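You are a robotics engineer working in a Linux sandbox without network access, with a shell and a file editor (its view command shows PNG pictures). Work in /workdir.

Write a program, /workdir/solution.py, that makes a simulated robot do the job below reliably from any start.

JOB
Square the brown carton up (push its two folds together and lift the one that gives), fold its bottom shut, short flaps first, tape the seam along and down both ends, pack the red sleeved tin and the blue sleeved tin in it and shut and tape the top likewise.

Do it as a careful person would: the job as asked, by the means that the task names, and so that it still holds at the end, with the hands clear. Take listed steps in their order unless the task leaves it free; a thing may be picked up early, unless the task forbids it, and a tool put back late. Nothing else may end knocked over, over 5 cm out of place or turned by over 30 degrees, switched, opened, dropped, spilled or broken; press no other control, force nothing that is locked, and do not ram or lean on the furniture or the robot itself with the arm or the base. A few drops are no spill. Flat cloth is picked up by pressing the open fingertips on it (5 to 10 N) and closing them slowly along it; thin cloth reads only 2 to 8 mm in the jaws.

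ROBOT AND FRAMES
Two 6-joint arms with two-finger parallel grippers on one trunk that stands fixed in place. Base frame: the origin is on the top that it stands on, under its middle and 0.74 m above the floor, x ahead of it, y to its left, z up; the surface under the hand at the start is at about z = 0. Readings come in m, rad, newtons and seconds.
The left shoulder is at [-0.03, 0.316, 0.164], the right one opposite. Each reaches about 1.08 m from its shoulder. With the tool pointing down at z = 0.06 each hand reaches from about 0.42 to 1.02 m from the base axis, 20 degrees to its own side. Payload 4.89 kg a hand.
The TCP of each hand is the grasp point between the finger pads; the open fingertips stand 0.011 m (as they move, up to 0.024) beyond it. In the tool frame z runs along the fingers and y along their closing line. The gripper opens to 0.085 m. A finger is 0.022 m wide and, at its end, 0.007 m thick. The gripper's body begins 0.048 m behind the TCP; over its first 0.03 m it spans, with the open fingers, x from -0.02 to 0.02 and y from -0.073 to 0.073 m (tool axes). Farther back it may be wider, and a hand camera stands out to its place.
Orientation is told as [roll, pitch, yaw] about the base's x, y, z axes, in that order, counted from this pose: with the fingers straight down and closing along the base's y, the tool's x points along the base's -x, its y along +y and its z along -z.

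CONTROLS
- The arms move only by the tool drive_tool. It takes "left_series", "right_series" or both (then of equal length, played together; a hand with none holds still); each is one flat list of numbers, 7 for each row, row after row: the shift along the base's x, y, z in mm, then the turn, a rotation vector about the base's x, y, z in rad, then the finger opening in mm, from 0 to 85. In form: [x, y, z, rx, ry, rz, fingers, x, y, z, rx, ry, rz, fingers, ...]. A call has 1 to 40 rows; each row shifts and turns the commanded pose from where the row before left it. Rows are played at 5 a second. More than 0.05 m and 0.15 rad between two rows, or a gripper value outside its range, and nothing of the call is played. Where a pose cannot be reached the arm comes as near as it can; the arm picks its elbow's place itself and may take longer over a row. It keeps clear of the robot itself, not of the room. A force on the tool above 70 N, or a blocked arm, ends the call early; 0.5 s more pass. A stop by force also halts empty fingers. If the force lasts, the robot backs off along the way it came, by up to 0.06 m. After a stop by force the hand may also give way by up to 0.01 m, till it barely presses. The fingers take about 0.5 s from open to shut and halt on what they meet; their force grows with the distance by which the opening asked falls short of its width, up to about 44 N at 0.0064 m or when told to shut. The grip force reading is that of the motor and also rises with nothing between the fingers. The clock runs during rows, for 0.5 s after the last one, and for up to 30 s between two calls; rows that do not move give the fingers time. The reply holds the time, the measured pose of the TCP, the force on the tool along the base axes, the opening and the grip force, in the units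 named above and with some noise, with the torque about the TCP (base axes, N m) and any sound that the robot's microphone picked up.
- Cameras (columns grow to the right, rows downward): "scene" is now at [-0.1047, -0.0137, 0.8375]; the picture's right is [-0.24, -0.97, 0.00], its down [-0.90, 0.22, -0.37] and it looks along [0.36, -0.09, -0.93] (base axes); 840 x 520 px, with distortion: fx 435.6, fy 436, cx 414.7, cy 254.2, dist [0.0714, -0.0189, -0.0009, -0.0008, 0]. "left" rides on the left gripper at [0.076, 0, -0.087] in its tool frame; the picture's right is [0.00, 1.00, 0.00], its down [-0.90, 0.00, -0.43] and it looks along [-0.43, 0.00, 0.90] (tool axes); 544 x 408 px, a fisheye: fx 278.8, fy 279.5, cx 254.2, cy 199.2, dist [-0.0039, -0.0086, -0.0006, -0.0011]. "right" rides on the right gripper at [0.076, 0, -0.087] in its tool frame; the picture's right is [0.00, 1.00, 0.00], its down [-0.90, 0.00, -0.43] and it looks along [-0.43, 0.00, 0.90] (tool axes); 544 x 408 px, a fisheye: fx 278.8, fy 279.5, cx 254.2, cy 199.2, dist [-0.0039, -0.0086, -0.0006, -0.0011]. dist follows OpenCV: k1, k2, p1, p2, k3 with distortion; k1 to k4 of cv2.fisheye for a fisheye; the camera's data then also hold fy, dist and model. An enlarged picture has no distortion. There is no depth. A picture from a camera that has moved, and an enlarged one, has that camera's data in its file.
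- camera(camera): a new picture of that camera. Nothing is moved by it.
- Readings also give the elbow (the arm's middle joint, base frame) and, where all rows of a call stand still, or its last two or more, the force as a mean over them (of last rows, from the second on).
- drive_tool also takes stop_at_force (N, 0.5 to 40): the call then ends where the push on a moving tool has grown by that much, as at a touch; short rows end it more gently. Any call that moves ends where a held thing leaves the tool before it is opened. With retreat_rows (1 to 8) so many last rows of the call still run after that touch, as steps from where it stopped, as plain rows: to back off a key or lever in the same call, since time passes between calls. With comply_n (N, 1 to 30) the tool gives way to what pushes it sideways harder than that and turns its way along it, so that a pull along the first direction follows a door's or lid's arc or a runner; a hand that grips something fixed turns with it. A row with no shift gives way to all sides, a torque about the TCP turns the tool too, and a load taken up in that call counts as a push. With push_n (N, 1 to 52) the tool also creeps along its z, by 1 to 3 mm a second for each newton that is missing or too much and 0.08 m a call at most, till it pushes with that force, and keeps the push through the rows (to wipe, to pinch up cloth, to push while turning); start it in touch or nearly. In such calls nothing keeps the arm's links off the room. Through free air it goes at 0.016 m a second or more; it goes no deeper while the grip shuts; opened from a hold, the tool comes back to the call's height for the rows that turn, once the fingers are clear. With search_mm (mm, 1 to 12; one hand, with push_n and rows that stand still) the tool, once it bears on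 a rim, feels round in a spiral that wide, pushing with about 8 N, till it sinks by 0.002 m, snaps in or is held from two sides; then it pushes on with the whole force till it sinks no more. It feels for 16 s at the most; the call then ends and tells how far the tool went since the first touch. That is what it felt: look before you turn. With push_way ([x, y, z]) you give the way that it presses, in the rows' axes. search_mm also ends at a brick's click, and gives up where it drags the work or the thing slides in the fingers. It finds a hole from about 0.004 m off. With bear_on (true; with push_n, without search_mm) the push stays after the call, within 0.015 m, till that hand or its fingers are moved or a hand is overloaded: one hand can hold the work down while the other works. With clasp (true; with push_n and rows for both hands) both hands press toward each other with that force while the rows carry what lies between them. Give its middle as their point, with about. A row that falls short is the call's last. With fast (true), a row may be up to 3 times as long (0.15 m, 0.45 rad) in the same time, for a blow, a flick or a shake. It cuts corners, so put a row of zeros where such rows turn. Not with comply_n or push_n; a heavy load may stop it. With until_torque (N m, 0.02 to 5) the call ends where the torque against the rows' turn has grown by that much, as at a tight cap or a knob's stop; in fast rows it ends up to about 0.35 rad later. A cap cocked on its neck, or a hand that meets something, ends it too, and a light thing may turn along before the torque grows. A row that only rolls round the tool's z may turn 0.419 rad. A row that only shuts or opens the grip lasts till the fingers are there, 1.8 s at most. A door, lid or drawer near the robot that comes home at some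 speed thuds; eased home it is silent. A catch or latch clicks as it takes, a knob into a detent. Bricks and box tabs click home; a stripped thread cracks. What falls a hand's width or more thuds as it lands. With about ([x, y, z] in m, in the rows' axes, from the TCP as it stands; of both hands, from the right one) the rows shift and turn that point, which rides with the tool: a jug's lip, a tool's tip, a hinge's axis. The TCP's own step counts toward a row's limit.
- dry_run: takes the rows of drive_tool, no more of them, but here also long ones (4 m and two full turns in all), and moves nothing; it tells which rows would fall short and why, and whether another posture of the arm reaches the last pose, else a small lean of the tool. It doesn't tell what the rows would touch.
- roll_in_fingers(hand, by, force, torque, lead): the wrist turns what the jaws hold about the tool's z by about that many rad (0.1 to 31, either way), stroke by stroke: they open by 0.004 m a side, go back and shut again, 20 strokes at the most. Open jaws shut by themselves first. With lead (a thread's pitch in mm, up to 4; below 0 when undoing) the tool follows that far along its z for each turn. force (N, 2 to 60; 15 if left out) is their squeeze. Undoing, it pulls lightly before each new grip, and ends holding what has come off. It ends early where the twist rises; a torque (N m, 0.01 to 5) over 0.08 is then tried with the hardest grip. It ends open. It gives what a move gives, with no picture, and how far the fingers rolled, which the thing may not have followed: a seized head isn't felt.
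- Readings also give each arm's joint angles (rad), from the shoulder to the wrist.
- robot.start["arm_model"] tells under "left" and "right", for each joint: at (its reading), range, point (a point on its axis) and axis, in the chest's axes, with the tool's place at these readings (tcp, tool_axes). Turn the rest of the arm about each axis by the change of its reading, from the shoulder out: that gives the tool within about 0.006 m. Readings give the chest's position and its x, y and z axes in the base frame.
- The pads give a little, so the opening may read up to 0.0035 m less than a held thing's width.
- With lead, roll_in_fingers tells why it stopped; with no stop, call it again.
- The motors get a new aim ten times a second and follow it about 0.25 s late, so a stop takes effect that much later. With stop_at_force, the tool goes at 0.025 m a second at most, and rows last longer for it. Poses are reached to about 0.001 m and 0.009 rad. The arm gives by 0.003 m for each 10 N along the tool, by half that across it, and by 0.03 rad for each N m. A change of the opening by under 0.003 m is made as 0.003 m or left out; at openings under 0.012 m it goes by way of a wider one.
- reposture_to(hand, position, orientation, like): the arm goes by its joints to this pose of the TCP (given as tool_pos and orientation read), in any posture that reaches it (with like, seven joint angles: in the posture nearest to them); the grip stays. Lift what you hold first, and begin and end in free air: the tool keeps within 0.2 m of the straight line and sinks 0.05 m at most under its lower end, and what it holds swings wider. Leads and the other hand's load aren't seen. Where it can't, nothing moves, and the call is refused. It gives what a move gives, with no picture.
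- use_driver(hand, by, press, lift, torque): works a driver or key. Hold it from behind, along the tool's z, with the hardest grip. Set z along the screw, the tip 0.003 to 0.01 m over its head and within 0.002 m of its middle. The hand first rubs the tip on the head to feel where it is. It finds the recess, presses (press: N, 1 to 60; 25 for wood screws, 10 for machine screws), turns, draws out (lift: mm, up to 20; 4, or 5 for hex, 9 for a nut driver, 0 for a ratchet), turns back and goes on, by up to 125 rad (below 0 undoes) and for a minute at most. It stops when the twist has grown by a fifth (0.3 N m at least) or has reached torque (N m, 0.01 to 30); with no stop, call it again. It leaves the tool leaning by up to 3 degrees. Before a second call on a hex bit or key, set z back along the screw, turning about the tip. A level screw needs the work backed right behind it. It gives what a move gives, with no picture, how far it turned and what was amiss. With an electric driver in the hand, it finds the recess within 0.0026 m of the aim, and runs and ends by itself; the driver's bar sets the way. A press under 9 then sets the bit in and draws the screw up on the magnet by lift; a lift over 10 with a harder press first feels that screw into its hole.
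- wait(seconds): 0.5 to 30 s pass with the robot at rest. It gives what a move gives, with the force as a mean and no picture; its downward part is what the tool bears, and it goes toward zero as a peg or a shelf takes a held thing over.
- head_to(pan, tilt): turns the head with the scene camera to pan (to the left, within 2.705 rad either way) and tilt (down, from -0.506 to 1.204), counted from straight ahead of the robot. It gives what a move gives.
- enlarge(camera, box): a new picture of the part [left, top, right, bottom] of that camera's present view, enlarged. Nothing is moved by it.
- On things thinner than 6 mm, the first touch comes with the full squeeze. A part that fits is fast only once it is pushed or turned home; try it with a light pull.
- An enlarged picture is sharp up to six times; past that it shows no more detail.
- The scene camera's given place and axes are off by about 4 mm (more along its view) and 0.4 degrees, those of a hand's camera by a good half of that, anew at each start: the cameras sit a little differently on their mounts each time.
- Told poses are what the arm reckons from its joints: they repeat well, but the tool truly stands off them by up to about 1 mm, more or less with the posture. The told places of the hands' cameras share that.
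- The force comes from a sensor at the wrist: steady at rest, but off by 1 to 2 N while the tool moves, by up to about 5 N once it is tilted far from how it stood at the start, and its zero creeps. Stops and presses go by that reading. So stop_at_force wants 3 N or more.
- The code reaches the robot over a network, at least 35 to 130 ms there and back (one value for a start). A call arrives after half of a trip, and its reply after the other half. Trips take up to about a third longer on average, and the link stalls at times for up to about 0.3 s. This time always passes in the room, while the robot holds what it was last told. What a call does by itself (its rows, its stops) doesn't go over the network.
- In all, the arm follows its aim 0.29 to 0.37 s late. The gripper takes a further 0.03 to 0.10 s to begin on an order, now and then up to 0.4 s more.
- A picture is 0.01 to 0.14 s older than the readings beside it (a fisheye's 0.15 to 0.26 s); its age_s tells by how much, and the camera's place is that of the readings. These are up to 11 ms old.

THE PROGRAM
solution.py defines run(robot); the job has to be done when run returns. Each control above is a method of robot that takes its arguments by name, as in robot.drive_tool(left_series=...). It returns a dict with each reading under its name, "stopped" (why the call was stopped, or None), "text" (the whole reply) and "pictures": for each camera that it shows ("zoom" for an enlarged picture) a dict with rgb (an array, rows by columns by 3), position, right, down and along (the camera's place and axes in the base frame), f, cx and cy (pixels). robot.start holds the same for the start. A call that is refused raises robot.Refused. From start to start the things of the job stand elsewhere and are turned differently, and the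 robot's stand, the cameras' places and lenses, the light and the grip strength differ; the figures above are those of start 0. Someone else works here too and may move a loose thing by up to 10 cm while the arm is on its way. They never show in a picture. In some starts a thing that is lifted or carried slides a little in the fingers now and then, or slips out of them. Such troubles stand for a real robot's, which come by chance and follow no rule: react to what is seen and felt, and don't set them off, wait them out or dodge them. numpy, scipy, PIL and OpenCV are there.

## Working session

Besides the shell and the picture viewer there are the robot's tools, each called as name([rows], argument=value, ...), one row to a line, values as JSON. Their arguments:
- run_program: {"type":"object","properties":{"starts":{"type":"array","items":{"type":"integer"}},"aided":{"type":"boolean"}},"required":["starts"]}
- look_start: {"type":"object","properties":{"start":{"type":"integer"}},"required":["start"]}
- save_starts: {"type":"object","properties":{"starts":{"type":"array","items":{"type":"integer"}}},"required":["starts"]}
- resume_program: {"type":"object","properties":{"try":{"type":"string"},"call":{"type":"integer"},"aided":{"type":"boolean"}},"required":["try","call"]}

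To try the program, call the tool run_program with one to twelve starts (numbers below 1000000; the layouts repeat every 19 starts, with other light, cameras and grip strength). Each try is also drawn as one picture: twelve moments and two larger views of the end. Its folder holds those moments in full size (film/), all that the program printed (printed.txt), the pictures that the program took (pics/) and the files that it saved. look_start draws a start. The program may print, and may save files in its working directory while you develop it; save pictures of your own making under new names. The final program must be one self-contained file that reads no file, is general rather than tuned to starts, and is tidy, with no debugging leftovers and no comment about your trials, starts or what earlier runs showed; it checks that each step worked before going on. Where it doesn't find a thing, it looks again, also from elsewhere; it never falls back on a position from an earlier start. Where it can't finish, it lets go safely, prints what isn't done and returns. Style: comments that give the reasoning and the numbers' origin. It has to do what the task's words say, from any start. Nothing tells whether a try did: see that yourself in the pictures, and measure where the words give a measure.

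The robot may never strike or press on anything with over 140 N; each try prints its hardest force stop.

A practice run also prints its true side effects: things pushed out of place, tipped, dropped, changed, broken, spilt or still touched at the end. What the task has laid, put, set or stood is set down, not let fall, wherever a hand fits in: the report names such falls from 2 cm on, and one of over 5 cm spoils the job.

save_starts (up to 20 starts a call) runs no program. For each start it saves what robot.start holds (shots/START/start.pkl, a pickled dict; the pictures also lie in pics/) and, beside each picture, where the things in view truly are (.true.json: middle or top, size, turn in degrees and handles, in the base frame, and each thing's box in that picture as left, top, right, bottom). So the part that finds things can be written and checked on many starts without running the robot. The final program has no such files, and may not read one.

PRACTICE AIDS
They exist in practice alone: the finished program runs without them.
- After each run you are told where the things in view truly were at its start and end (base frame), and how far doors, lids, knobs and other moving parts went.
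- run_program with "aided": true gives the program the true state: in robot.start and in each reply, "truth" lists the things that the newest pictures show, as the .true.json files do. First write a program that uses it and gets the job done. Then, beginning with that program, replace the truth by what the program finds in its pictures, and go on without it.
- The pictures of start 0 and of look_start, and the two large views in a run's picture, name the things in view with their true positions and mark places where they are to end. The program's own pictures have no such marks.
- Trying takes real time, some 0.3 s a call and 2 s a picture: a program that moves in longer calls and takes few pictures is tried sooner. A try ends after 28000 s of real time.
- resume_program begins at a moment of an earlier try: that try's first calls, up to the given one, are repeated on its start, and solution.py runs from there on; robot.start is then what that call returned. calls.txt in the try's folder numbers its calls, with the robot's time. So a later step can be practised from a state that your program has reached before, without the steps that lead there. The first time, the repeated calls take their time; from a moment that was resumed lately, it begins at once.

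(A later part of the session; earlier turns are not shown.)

```bash
cd /workdir && wc -l src/*.py && ls runs | tail -5
```

```text
   213 src/a_geo.py
   385 src/b_arm.py
   133 src/c_things.py
   505 src/d_see.py
   976 src/e_job.py
  2212 total
055_start38
056_start48
056_start51
057_start48
057_start51
```

```bash
cd /workdir && cat src/e_job.py | head -520
```

```text
# ------------------------------------------------------------------------------------------ plans

def tin_grip(lean, camera, at=0):
    """The tool in a tin's frame: across it, the fingertips 18 mm down its sides, leant along it."""
    return pose([at, 0, 2 * TIN[2] + 0.002], leaning(X, lean, camera * X))


def gun_grip(lean, camera, at):
    """The tool in the gun's frame: across the handle, leant towards the nose."""
    return pose([at, HANDLE_LINE, 0.032], leaning(X, lean, camera * X))


# The gun's handle lies too near the right arm's base for an upright hand, so that hand leans over the
# roll, the farther back the more it leans. For taping the left hand comes from behind the handle.
FETCH_GRIPS = [gun_grip(lean, camera, at) for lean, at in ((22, -0.054), (30, -0.058), (12, -0.05), (0, -0.045), (40, -0.07))
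               for camera in (1, -1)]
TAPING_GRIP = gun_grip(-44, 1, -0.05)
PACKING_GRIPS = [tin_grip(10 * end, end, -0.015 * end) for end in (1, -1)]   # one grip, from either end
TIN_GRIPS = [tin_grip(lean, camera) for lean in (0, 15, -15, 30, -30) for camera in (1, -1)]
JAWS = {"gun": 0.05, **{name: OPEN for name in TINS}}   # the opening with which the hand comes
APPROACH = 0.08   # a grip is lined up from this far back, where the hand's camera sees the thing whole

LEG = 0.05        # how far the tape goes down each end wall, as the leaflet draws it
START_TILT, END_TILT, CUT_TILT = 5, 50, 36


def reaching(place, grip):
    """The tool lined up before a grip, at it, and lifted."""
    return [drawn_back(place @ grip, APPROACH), place @ grip, raised(place @ grip, 0.05)]


def gun_pose(along, height, tilt):
    """In the box's ground frame, the gun with its roller's middle there, its handle tilted ahead of upright."""
    nose, roll_side = -Z * cos(tilt) - X * sin(tilt), Z * sin(tilt) - X * cos(tilt)
    return placed(ROLLER, np.array([along, 0, height]), np.column_stack([nose, roll_side, np.cross(nose, roll_side)]))


def taping_outline(box, grip):
    """The tool's main poses in taping: five while a hand holds ahead of it, then five with that hand behind."""
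    top = box.top()
    wall, over = OUTER[0] + ROLLER_RADIUS, top + ROLLER_RADIUS
    return [box.ground() @ gun_pose(*where) @ grip for where in (
        (-wall - 0.03, top - LEG, START_TILT), (-wall, top - LEG, START_TILT), (-wall, top - 0.03, START_TILT),
        (-wall, over, START_TILT), (-0.07, over, START_TILT + 5), (0.06, over, 40), (wall, over, END_TILT),
        (wall, top - LEG, END_TILT), (wall, top - LEG, CUT_TILT), (wall + 0.03, top - LEG, CUT_TILT))]


def fold_edge(flat, lean, side, along, height):
    """A half open hand beside a fold, touching it with the fingertips' inner edges only.

    Flat finger faces would pinch both layers of card and lock the fold.
    """
    rotation = leaning(side * X, lean, side * X)
    return flat @ touching(np.array([along, 0, height]), rotation, 0.05, -side * X)


def fixed_fold_hand(flat, gap, height=0.004, lean=10):
    return fold_edge(flat, lean, -1, FIXED_FOLD - gap, height)


def giving_fold_hand(flat, angle, gap, lift):
    """The hand at the fold that gives, when the narrow wall under it stands at this angle."""
    return fold_edge(flat, 15, 1, INNER[0] + 2 * INNER[1] * cos(angle) + gap, CARD + 2 * INNER[1] * sin(angle) + lift)


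def lying_box(flat):
    return Box(flat @ pose(0 * Z, turn(X, -90)))


def flap_hand(ground, hinge, outward, rotation, angle, radius=0.055):
    """Shut fingertips on the outside of a flap that is folded in by this angle."""
    push = -outward * cos(angle) - Z * sin(angle)
    point = hinge + (Z * cos(angle) - outward * sin(angle)) * radius - push * CARD
    return ground @ touching(point, rotation, SHUT, push)


def corner_grips(*ends):
    """In a long flap's frame, pinches on its corners, leant so far that the gripper's links stay beyond the box's end."""
    return [pose([end * (INNER[0] - 0.012), CARD / 2, 0.05], leaning(end * X, lean, camera * X))
            for end, lean, camera in product(ends, (62, 55, 70), (1, -1))]


def least_room(*moves):
    return min(move.room for move in moves)


def is_at(place, site):
    """Near enough for the moves that were planned for a site to have room still."""
    return is_near(place, site, 0.008, 3.5)


def shift_to(box, axis, goal):
    """The shift over the table (x, y, yaw) that lines a box's own axis up with that of a pose."""
    return np.array([*(goal - box.frame)[:2, 3], wrapped(heading(goal[:3, :3] @ axis) - heading(box.frame[:3, :3] @ axis), 180)])


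def half_way(box, site):
    return pose((site - box.frame)[:3, 3] / 2) @ box.frame


def upside_down(site, shut=()):
    return Box(site @ pose(0 * Z, turn(X, 180)), shut)


def swept(*moves):
    """All balls of the arms and of what they move, along these moves."""
    return np.vstack([part.reshape(-1, 4) for move in moves for part in (move.balls, move.moved)])


class Planner:
    """Chooses places on the table and the hands' moves. Nothing here moves the robot."""

    def __init__(self, cell):
        self.cell = cell
        self.left, self.right = cell.arms

    @contextmanager
    def supposing(self, without=(), **blocks):
        """For a while, reckon with these blocks too, and without those named."""
        kept = self.cell.blocks
        self.cell.blocks = {name: part for name, part in {**kept, **blocks}.items() if name not in without}
        try:
            yield
        finally:
            self.cell.blocks = kept

    def floor_room(self, frames, balls, skip=()):
        """For each pose, the least room of these balls, laid out from it."""
        return self.cell.room_at(laid_out(frames, balls), skip).min(-1)

    def moving(self, move, frames, balls, name):
        """Count the room of the thing that a move takes through these poses toward the move's room."""
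        move.moved, move.room = laid_out(frames, balls), min(move.room, self.floor_room(frames, balls, [name]).min())
        if move.room <= 0:
            raise Trouble(f"no room to move the {name}")

    @staticmethod
    def best(candidates, moves_of, what, count=25):
        """The first candidate whose moves have room enough, else the roomiest of the first so many; and its moves."""
        found = []
        for candidate in candidates[:count]:
            with suppress(Trouble):
                found.append((candidate, moves_of(candidate)))
                if least_room(*found[-1][1]) > ENOUGH:
                    break
        if not found:
            raise Trouble(f"no room {what}")
        return max(found, key=lambda result: least_room(*result[1]))

    # ---- places

    def carrying(self, arms, name, place, grips, spots):
        """The move that takes a loose thing to one of the spots, earlier ones by preference."""
        def moves():
            return [Move(reaching(place, grip) + reaching(spot, grip), spot) for spot in spots for grip in grips]

        arm = max(arms, key=lambda arm: self.cell.merit(self.cell.rate(arm, moves(), JAWS[name], work=name)).max(initial=-1))
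        return self.cell.choose(arm, moves(), JAWS[name], work=name)

    def parking(self, name, spots, grips, reserved):
        """Those spots for a loose thing from which the left hand can take it, the best first, and their rooms.

        The thing had better be clear of the `reserved` balls, though the arms may find other moves.
        """
        balls = BALLS[name]
        room = self.floor_room(spots, balls, [name])
        spots, room = spots[room > 0.008], room[room > 0.008]
        clear = (map_value(map_of(reserved), apply(spots, balls[:, :3])) - balls[:, 3]).min(-1) + 0.01
        merit = np.minimum(room, PLENTY) + np.minimum(clear, PLENTY) - np.linspace(0, 0.006, len(spots))
        order = np.argsort(-merit)[:1000]
        moves = [Move(reaching(spot, grip)) for spot in spots[order] for grip in grips]
        handy = self.cell.rate(self.left, moves, JAWS[name], work=name).reshape(-1, len(grips)).max(1)
        ranks = [k for k in np.argsort(-merit[order] - 2 * np.minimum(handy, PLENTY)) if handy[k] > 0.004]
        return spots[order][ranks], np.minimum(handy, np.minimum(room, clear)[order])[ranks]

    def tin_spots(self, name, place, site, reserved):
        """Where a tin can wait until it is packed; none if it can stay."""
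        spots = [on_table(*spot) for spot in product(sweep(-0.04, 0.56, 0.012), sweep(-0.2, 0.35, 0.012), (0, 45, 90, 135))]
        spots.sort(key=lambda spot: norm(spot[:3, 3] - place[:3, 3]))
        with self.supposing(without=["carton"], box=Box(site, (-1,)).solid()):
            if any(self.parking(name, place[None], PACKING_GRIPS, reserved)[1] > ENOUGH):
                return []
            spots = self.parking(name, np.array(spots), PACKING_GRIPS, reserved)[0]
        if not len(spots):
            raise Trouble(f"no free spot for the {name}")
        return [spot @ on_table(0, 0, yaw) for spot in spots[:12] for yaw in (0, 180)]

    def handing_over(self, site, home, reserved):
        """The right hand's move that lays the gun where the left hand can take it by its taping grip."""
        spots = np.array([on_table(*spot) for spot in product(sweep(0.18, 0.44, 0.02), sweep(-0.6, -0.2, 0.02), range(105, 300, 15))])
        with self.supposing(box=upside_down(site).roofed()):
            spots, rooms = self.parking("gun", spots, [TAPING_GRIP], reserved)
            spots, rooms = spots[rooms > 0][:150], rooms[rooms > 0][:150]
            moves = [Move(reaching(home, fetch) + reaching(spot, fetch), spot) for spot in spots for fetch in FETCH_GRIPS]
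            rooms = np.minimum(self.cell.rate(self.right, moves, JAWS["gun"], work="gun"), np.repeat(rooms, len(FETCH_GRIPS)))
        if not (rooms > 0).any():
            raise Trouble("no spot to pass the gun from hand to hand")
        move = moves[self.cell.merit(rooms).argmax()]
        move.room, move.moved = rooms[moves.index(move)], laid_out(move.way, GUN_BALLS)
        return move

    def taping_site(self, gun):
        """Where the box is to stand, and all moves made there.

        The seam has to lie about diagonal, so that the left arm has the gun at its own side.
        """
        sites = np.array([on_table(*site) for site in product(sweep(0.26, 0.365, 0.015), sweep(-0.2, 0.01, 0.015), (45, 35, 55))])
        free = self.floor_room(sites, footprint(-0.125, 0.125, OUTER[1]))
        sites, free = sites[free > 0.01], free[free > 0.01]
        moves = [Move(taping_outline(upside_down(site), TAPING_GRIP) + taping_outline(Box(site, (-1,)), TAPING_GRIP)) for site in sites]
        with self.supposing(without=["gun"]):
            room = np.minimum(self.cell.rate(self.left, moves, HANDLE_WIDTH, load_of("gun", TAPING_GRIP)), free)
        cost = [0.03 * norm((table_place(site) - [0.29, 0, 45]) * [1, 0.7, 0.003]) for site in sites]
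        order = np.argsort(cost - np.minimum(room, PLENTY))

        def moves_of(site):
            with self.supposing(without=["gun"]):
                moves = self.closing(upside_down(site)) + self.closing(Box(site, (-1,)))
            return moves + [self.handing_over(site, gun, swept(*moves))]

        return self.best(sites[order[room[order] > 0]], moves_of, "to tape the box")

    def turning_site(self, site):
        """Where the box is to be turned over and which way round, and the moves from the taping site and back."""
        places = [on_table(*place) for place in product(sweep(0.21, 0.33, 0.03), sweep(-0.2, 0.04, 0.04), (25, 5))]
        places = sorted(np.array(places)[self.floor_room(places, footprint(-0.14, 0.14, OUTER[1])) > 0.015], key=lambda place: apart(place, site)[0])

        def moves_of(candidate):
            place, sense = candidate
            first = self.rolling(upside_down(place, (-1,)), Y, sense, place)
            second = self.rolling(Box(first[0].way, (-1,)), Y, sense, place)
            return [*first, *second, *self.rolling(upside_down(site, (-1,)), Y, 0, place), self.steering(Box(second[0].way, (-1,)), site)]

        return self.best(list(product([site, *places], (1, -1))), moves_of, "to turn the box over", 150)

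    def squaring_site(self, flat, taping_site):
        """Where the flat carton is to lie and how far it is to slide as it opens, and the moves up to the taping site."""
        sites = [on_table(*site) for site in product(sweep(0.18, 0.33, 0.015), sweep(-0.24, 0.14, 0.02), (-90, -83, -76, -68, -60, -100))]
        free = self.floor_room(sites, footprint(FIXED_FOLD - 0.02, GIVING_FOLD + 0.02, FLAT_HALF_WIDTH), ["mounts"]) > 0.015
        candidates = list(product([flat, *np.array(sites)[free]], (0, 0.04, -0.04, 0.08, -0.08, -0.12)))
        pairs = [self.squaring(*candidate) for candidate in candidates]
        room = np.min([self.cell.rate(arm, [pair[k] for pair in pairs], 0.05) for k, arm in enumerate(self.cell.arms)], 0)
        ends = np.array([site @ pose(X * slide) for site, slide in candidates])
        room = np.minimum(room, self.floor_room(ends, footprint(FIXED_FOLD - 0.04, INNER[0], FLAT_HALF_WIDTH), ["mounts"]))
        # Best of all it stays where it is, and ends near the taping site.
        cost = [0.3 * norm(end[:3, 3] - taping_site[:3, 3]) + 0.1 * abs(slide) + 0.04 * (site is not flat)
                + 0.1 * norm(site[:3, 3] - flat[:3, 3]) for end, (site, slide) in zip(ends, candidates)]
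        order = np.argsort(cost - 6 * np.minimum(room, 0.015))

        def moves_of(k):
            moves = self.erecting(*candidates[k], taping_site)
            moves[0].moved = laid_out([blend(flat, candidates[k][0], share) for share in (0.5, 1)] + [ends[k]], CARTON_POINTS)
            return moves

        chosen, moves = self.best(order[room[order] > 0], moves_of, "to square the carton", 100)
        return candidates[chosen], moves

    # ---- moves

    def erecting(self, flat, slide, taping_site):
        """All moves from squaring the flat carton until it stands at the taping site."""
        fixed, giving = self.squaring(flat, slide)
        box = lying_box(flat @ pose(X * slide))
        with self.supposing(without=["carton"]):
            rolls = self.rolling(box, X, -1, half_way(box, taping_site))
            return [*self.cell.choose_pair([fixed], 0.05, [giving], 0.05, "carton"), *rolls, self.steering(Box(rolls[0].way), taping_site)]

    def closing(self, box):
        """All moves that pack the standing box, if it has a bottom, and shut its upper end."""
        moves = [*self.taping(box, TAPING_GRIP), *self.short_folding(box), *self.long_folding(box)]
        return moves + [self.packing(box, corner) for corner in (1, -1) if box.shut]

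    @staticmethod
    def squaring(flat, slide, angle=2):
        """The outlines of both hands' moves in squaring from this angle on, the carton sliding lengthwise between them."""
        slid = flat @ pose(X * slide)
        fixed = Move([fixed_fold_hand(flat, 0.012, 0.06), fixed_fold_hand(flat, 0.012),
                      fixed_fold_hand(slid, 0.003, 0.0095, 25), fixed_fold_hand(slid, 0.03, 0.05, 25)])
< truncated 39 characters >(flat, angle, 0.012, 0.05), giving_fold_hand(flat, angle, 0.012, 0),
                       *[giving_fold_hand(slid, later, 0, 0) for later in (65, 90, 135)]])
        return fixed, giving

    @staticmethod
    def floor_way(place, goal, room_at):
        """Corners (x, y, yaw) of a way over the table; room_at gives the room at each of a list of poses."""
        start, end = table_place(place), table_place(goal)
        end[2] = start[2] + wrapped(end[2] - start[2])
        return find_path(lambda places: room_at([on_table(*place) for place in places]), start, end, np.array([0.05, 0.05, 15]), 0.012)

    def sliding(self, place, grip, goal):
        """The right hand's poses that slide the gun over the table; none if things are in the way."""
        def room_at(places):
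            arm_room = self.cell.rate(self.right, [Move([place @ grip]) for place in places], HANDLE_WIDTH, work="gun")
            return np.minimum(arm_room, self.floor_room(places, GUN_BALLS, ["gun"]))

        with suppress(Trouble):
            corners = self.floor_way(place, goal, room_at)
            return [on_table(*place) @ grip for a, b in zip(corners, corners[1:]) for place in np.linspace(a, b, 9)[1:]]

    def dragging(self, flat, site):
        """One hand's move that slides the flat carton under two fingertips."""
        corners, way = self.floor_way(flat, site, lambda places: self.floor_room(places, CARTON_POINTS, ["carton", "mounts"])), [flat]
        for a, b in zip(corners, corners[1:]):
            # The fingertips turn it only while it also slides, by 0.4 m a radian; in a tight turn they go round in circles.
            circles = max(0, int(np.ceil((0.4 * np.radians(abs(b - a)[2]) - norm((b - a)[:2])) / (2 * np.pi * 0.01))))
            for share in np.linspace(0, 1, max(5, 6 * circles)):
                angle = 360 * circles * share
                way.append(on_table(*a + (b - a) * share + 0.01 * (circles > 0) * (X * cos(angle) + Y * sin(angle))))
        way.append(site)

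        def moves():
            holds = [touching(np.array([at, 0, 0.011]), leaning(X, lean, camera * X), OPEN, -Z)
                     for at in (0.04, 0, 0.09) for lean in (0, -15, 15, -30, 30) for camera in (1, -1)]
            return [Move([raised(flat @ hold, 0.06), *[place @ hold for place in way], raised(way[-1] @ hold, 0.06)]) for hold in holds]

        arm = max(self.cell.arms, key=lambda arm: self.cell.merit(self.cell.rate(arm, moves(), OPEN, work="carton")).max())
        return self.cell.choose(arm, moves(), OPEN, work="carton")

    def rolling(self, box, axis, sense, goal):
        """Both hands' moves that roll the clasped box a quarter turn about its own x or y axis.

        One hand's two fingertips turn it, the other's shut tips are the pivot. `sense` is 1, -1, or 0
        for no roll; meanwhile that axis goes over the table to line up with that of the pose `goal`.
        """
        # A box that is only shifted can be taken higher up, by steeper hands.
        middle, cones = (box.frame[:3, 3], (56, 48, 64)) if sense else (box.frame[:3, 3] + Z * 0.025, (64, 72, 78))
        half, about = OUTER @ axis, box.frame[:3, :3] @ axis
        leftward = about * np.sign(about[1])
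        # The box is lifted 12 mm, turned with its lowest corner at that height, and set down.
        shares = np.array([0, *sweep(0, 1, 1 / 12), 1])
        unrolled = shifted(box.frame, shares[:, None] * shift_to(box, axis, goal))
        frames = np.array([frame @ pose(0 * Z, turn(axis, 90 * sense * share)) for frame, share in zip(unrolled, shares)])
        frames[:, 2, 3] += np.pad(np.full(13, 0.012), 1) - [box.lowest(frame) for frame in frames]
        unrolled[:, 2, 3] = frames[:, 2, 3]

        def clasping(outward, cone, swing, opening):
            rotation = axes(-outward * cos(cone) - turn(leftward, swing) @ Z * sin(cone), outward)
            tool = touching(middle + outward * (half - 0.002), rotation, opening, -outward)   # 2 mm each make 5 N
            steps = (frames if opening else unrolled) @ inverse(box.frame)
            near, far = ([raised(step @ pose(outward * gap) @ tool, lift) for step in steps[[0, -1]]] for gap, lift in ((0.02, 0), (0.04, 0.02)))
            return Move([far[0], near[0], *steps @ tool, near[1], far[1]], frames[-1])

        pairs = []
        for turner in self.cell.arms:
            choices = []
            for arm, outward in ((self.left, leftward), (self.right, -leftward)):
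                if arm is turner:   # it swings through a quarter turn, so it starts 45 degrees back
                    opening, swings = 0.06, np.array([0, 15, -15, 30, -30]) - 45 * sense * np.sign(about[1])
                else:
                    opening, swings = SHUT, (0, 25, -25, 50, -50)
                choices += [[clasping(outward, cone, swing, opening) for cone in cones for swing in swings], opening]
            with self.supposing(box=box.solid()), suppress(Trouble):
                pairs.append(self.cell.choose_pair(*choices, "box"))
        if not pairs:
            raise Trouble("the arms have no room to roll the box")
        pair = pairs[self.cell.merit(np.array([least_room(*pair) for pair in pairs])).argmax()]
        self.moving(pair[0], frames, box.points(), "box")
        return pair

    def steering(self, box, site):
        """One hand's move that slides the standing box to a site, holding it by an upper long flap."""
        ground, grips, folded = box.ground(), [], max(box.folded[2:]) > 20
        way, opening = [blend(ground, site, share) for share in sweep(0, 1, 0.25)], 0.03 if folded else 0.04
        rim = [pose([0, CARD / 2, FLAP - 0.012], leaning(X, lean, camera * X)) for lean in (0, 15, -15, 30, -30) for camera in (1, -1)]
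        for crease, angle in map(box.long_flap, (1, -1)):
            grips += [inverse(ground) @ crease @ pose(0 * Z, turn(X, angle)) @ grip for grip in (corner_grips(1, -1) if folded else rim)]

        def moves_of(arm):
            with self.supposing(box=box.blocks()):   # it goes along with the hand, so it counts where it is gripped
                rooms = self.cell.rate(arm, [Move([drawn_back(ground @ grip, 0.06), ground @ grip]) for grip in grips], opening, work="box")
            moves = [Move([drawn_back(ground @ grip, 0.06), *[place @ grip for place in way], drawn_back(site @ grip, 0.06)])
                     for grip, room in zip(grips, rooms) if room > 0.003]
            with self.supposing(without=["box"]):
                return [self.cell.choose(arm, moves, opening, work="box")]

        move, = self.best(self.cell.arms, moves_of, "to take the box by a flap")[1]
        self.moving(move, way, footprint(-OUTER[0], OUTER[0], OUTER[1]), "box")
        return move

    def short_folding(self, box):
        """Both hands' moves that fold a short flap each, so that their pushes cancel."""
        ground, top = box.ground(), box.top()

        def moves(outward):
            hinge, found = outward * INNER[0] + Z * (top - 2 * CARD), []
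            for lean, aside, camera in product((20, 10, 30), (0, 10, -10), (1, -1)):
                rotation = turn(X, aside) @ leaning(outward, lean, camera * outward)
                poses = [flap_hand(ground, hinge, outward, rotation, angle) for angle in (-20, *sweep(0, 120, 10), 90, 50)]
                found.append(Move([raised(poses[0], 0.05), *poses, raised(poses[-1], 0.06)]))
            return found

        with self.supposing(box=box.body(*[([0, side * INNER[1], top], [INNER[0], CARD, FLAP]) for side in (1, -1)])):
            return self.cell.choose_pair(moves(X), SHUT, moves(-X), SHUT, "box")

    def long_folding(self, box):
        """The moves that turn one long flap by its corner, hold the short ones down meanwhile, and shut each long one."""
        ground, top = box.ground(), box.top()

        def shutting(outward):
            hinge, found = outward * INNER[1] + Z * (top - CARD), []
            for lean, aside, camera in product((35, 25, 45), (0, 20, -20), (outward, -outward, X, -X)):
                rotation = turn(Y, aside) @ leaning(outward, lean, camera)
                poses = [flap_hand(ground, hinge, outward, rotation, angle) for angle in (-20, *sweep(-5, 93, 10), 60, 30)]
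                found.append(Move([pose(ground[:3, :3] @ outward * 0.03 + Z * 0.03) @ poses[0], *poses, raised(poses[-1], 0.06)]))
            return found

        (crease, folded), pinches = box.long_flap(1), []
        for grip in corner_grips(1):
            poses = [crease @ pose(0 * Z, turn(X, angle)) @ grip for angle in (*np.linspace(folded, 48, 7), 32, 18)]
            pinches.append(Move([drawn_back(poses[0], 0.06), *poses, drawn_back(poses[-1], 0.06)]))
        holds = [ground @ touching(np.array([0, -0.03, top - 2 * CARD]), leaning(-Y, lean, camera * Y), OPEN, -Z)
                 for lean, camera in product((0, 5), (-1, 1))]
        with self.supposing(box=box.body(*[([0, side * INNER[1], top], [INNER[0], CARD, FLAP]) for side in (1, -1)])):
            pinch, hold = self.cell.choose_pair(pinches, 0.03, [Move([raised(hold, 0.11), hold]) for hold in holds], OPEN, "box")
        with self.supposing(box=box.body()):
            right = self.cell.choose(self.right, shutting(-Y), SHUT, work="box", beside=pinch.balls[-4:])
            return pinch, hold, right, self.cell.choose(self.left, shutting(Y), SHUT, work="box", beside=right.balls[-4:])

    def taping(self, box, grip):
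        """The outline of the left hand's move with the gun, and the right hand's holds ahead of it and behind it."""
        def holds(places, yaws):
            """The open hand across the seam, a fingertip on each long flap."""
            tools = [box.ground() @ touching(np.array([at, 0, box.top()]), turn(Z, yaw) @ leaning(X, lean, camera * X), 0.065, -Z)
                     for at, yaw, lean, camera in product(places, yaws, (40, 25, 55, 10), (1, -1))]
            return [Move([raised(tool, 0.07), tool]) for tool in tools]

        with self.supposing(without=["gun"], box=box.body()):
            taper = self.cell.choose(self.left, [Move(taping_outline(box, grip))], HANDLE_WIDTH, load_of("gun", grip), "box")
            ahead = self.cell.choose(self.right, holds((0.05, 0.07, 0.03), (-20, -35, 0, -50)), 0.065, work="box", beside=taper.balls[:5])
            behind = self.cell.choose(self.right, holds((-0.075, -0.06), (180, 165, 195, 150, 210)), 0.065, work="box", beside=taper.balls[5:])
        return taper, ahead, behind

    def peeking(self, box):
        """A move of the left hand to where its camera sees the box's far end wall."""
        moves = [Move([box.ground() @ pose([out, 0, box.top() + up], leaning(X, lean, camera * X))])
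                 for out, up, lean, camera in product((0.19, 0.16), (0.04, 0.08), (45, 30, 15), (1, -1))]
        return self.cell.choose(self.left, moves, self.left.opening)

    def packing(self, box, corner):
        """The left hand's move that lays a tin lengthwise in one of two opposite corners, and then pushes it to the wall.

        The knuckles are nearly as wide as the box, so the hand goes in along its middle and then swings
        about them. Two fingers do not fit beside two tins, so the tins lie staggered and are held near
        their outer ends.
        """
        ground = box.ground() @ on_table(0, 0, 90 + 90 * corner)
        tool, rim = pose(Z * 2 * CARD) @ PACKING_GRIPS[0], box.top() - CARD + FLAP
        knuckles = drawn_back(tool, 0.095)[:3, 3]
        poses = [ground @ pose([-out, 0, height]) @ placed(knuckles, knuckles, turn(X, swing)) @ tool for out, swing, height in (
            (0.02, 0, rim + 0.02), (0.02, 0, 0.05), (0.035, 9, 0.046), (0.035, 9, 0.003), (0.02, -11, 0.046), (0.02, -11, 0.002), (0.02, 5.5, 0.002))]
        with self.supposing(box=box.walls()):
            return self.cell.choose(self.left, [Move(poses)], 2 * TIN[1], work="box")


# -------------------------------------------------------------------------------------------- job

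TRIES = 5   # for each action of a step


class Job:
    """The steps of the job, and where the things are believed to be."""

    def __init__(self, robot):
        self.cell = Cell(robot)
        self.eyes, self.plan = Eyes(self.cell), Planner(self.cell)
        self.left, self.right = self.cell.arms
        self.places = {}       # of the things that lie on the table
        self.parked = {}       # where the tins are out of the way
        self.held = {}         # for a hand's side: the name of what it holds, its grip, and where that lay
        self.packed = set()
        self.box = None        # once the carton has been opened
        self.shapes = []       # what else may have become of the box since it was last seen
        self.squaring_site = self.slide = self.taping_site = self.turning_site = self.sense = None
        self.gun_spot = self.gun_home = self.reserved = None
        self.gun_stays = False

    # ---- keeping track

    def set_place(self, name, place):
        self.places[name] = place
        self.cell.blocks[name] = blocks_of(name, place)

    def forget(self, name):
        self.places.pop(name, None)
        self.cell.blocks.pop(name, None)

    def set_box(self, box, *shapes):
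        self.box, self.shapes = box, list(shapes)
        self.cell.blocks["box"] = box.blocks() if box else []

    def missing(self):
        return [name for name in BALLS if name not in self.places and name not in self.packed]

    def look_around(self):
        """Take the arms out of the way and see where everything is now."""
        if set(self.missing()) & set(TINS) and self.box and self.box.upper_end == 1:
            self.cell.travel(self.left, self.plan.packing(self.box, 1).poses[0], OPEN)
            self.packed |= self.eyes.tins_in(self.box, self.left)
        picture = self.eyes.look()
        if self.box and "carton" in self.places:   # has it opened?
            box, score = find_box(picture, [self.box, *self.shapes])
            if score > BOX_FOUND + 0.05 and box.angle > 15:
                self.forget("carton")
            self.set_box(None if "carton" in self.places else box)
        lost = self.missing()
        for name in sorted(self.places, key=lambda name: name != "gun"):
            place, score = find_again(picture, name, self.places)
            if score > FOUND:   # else it is hidden, and a hand's camera will check before it is taken
                self.set_place(name, self.eyes.flat_carton(place) if name == "carton" else place)
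            elif name == "carton":
                lost.append(name)
        if self.box:
            self.look_at_box(picture)
        for name, place in self.eyes.find_things(lost, self.places)[0].items() if lost else ():
            self.set_place(name, place)

    def look_at_box(self, picture):
        box, close_up = self.eyes.box(picture, [self.box, *self.shapes])
        self.set_box(box)
        if box.flat_ends != box.shut and shows_tape(close_up, box, -1, 0):
```

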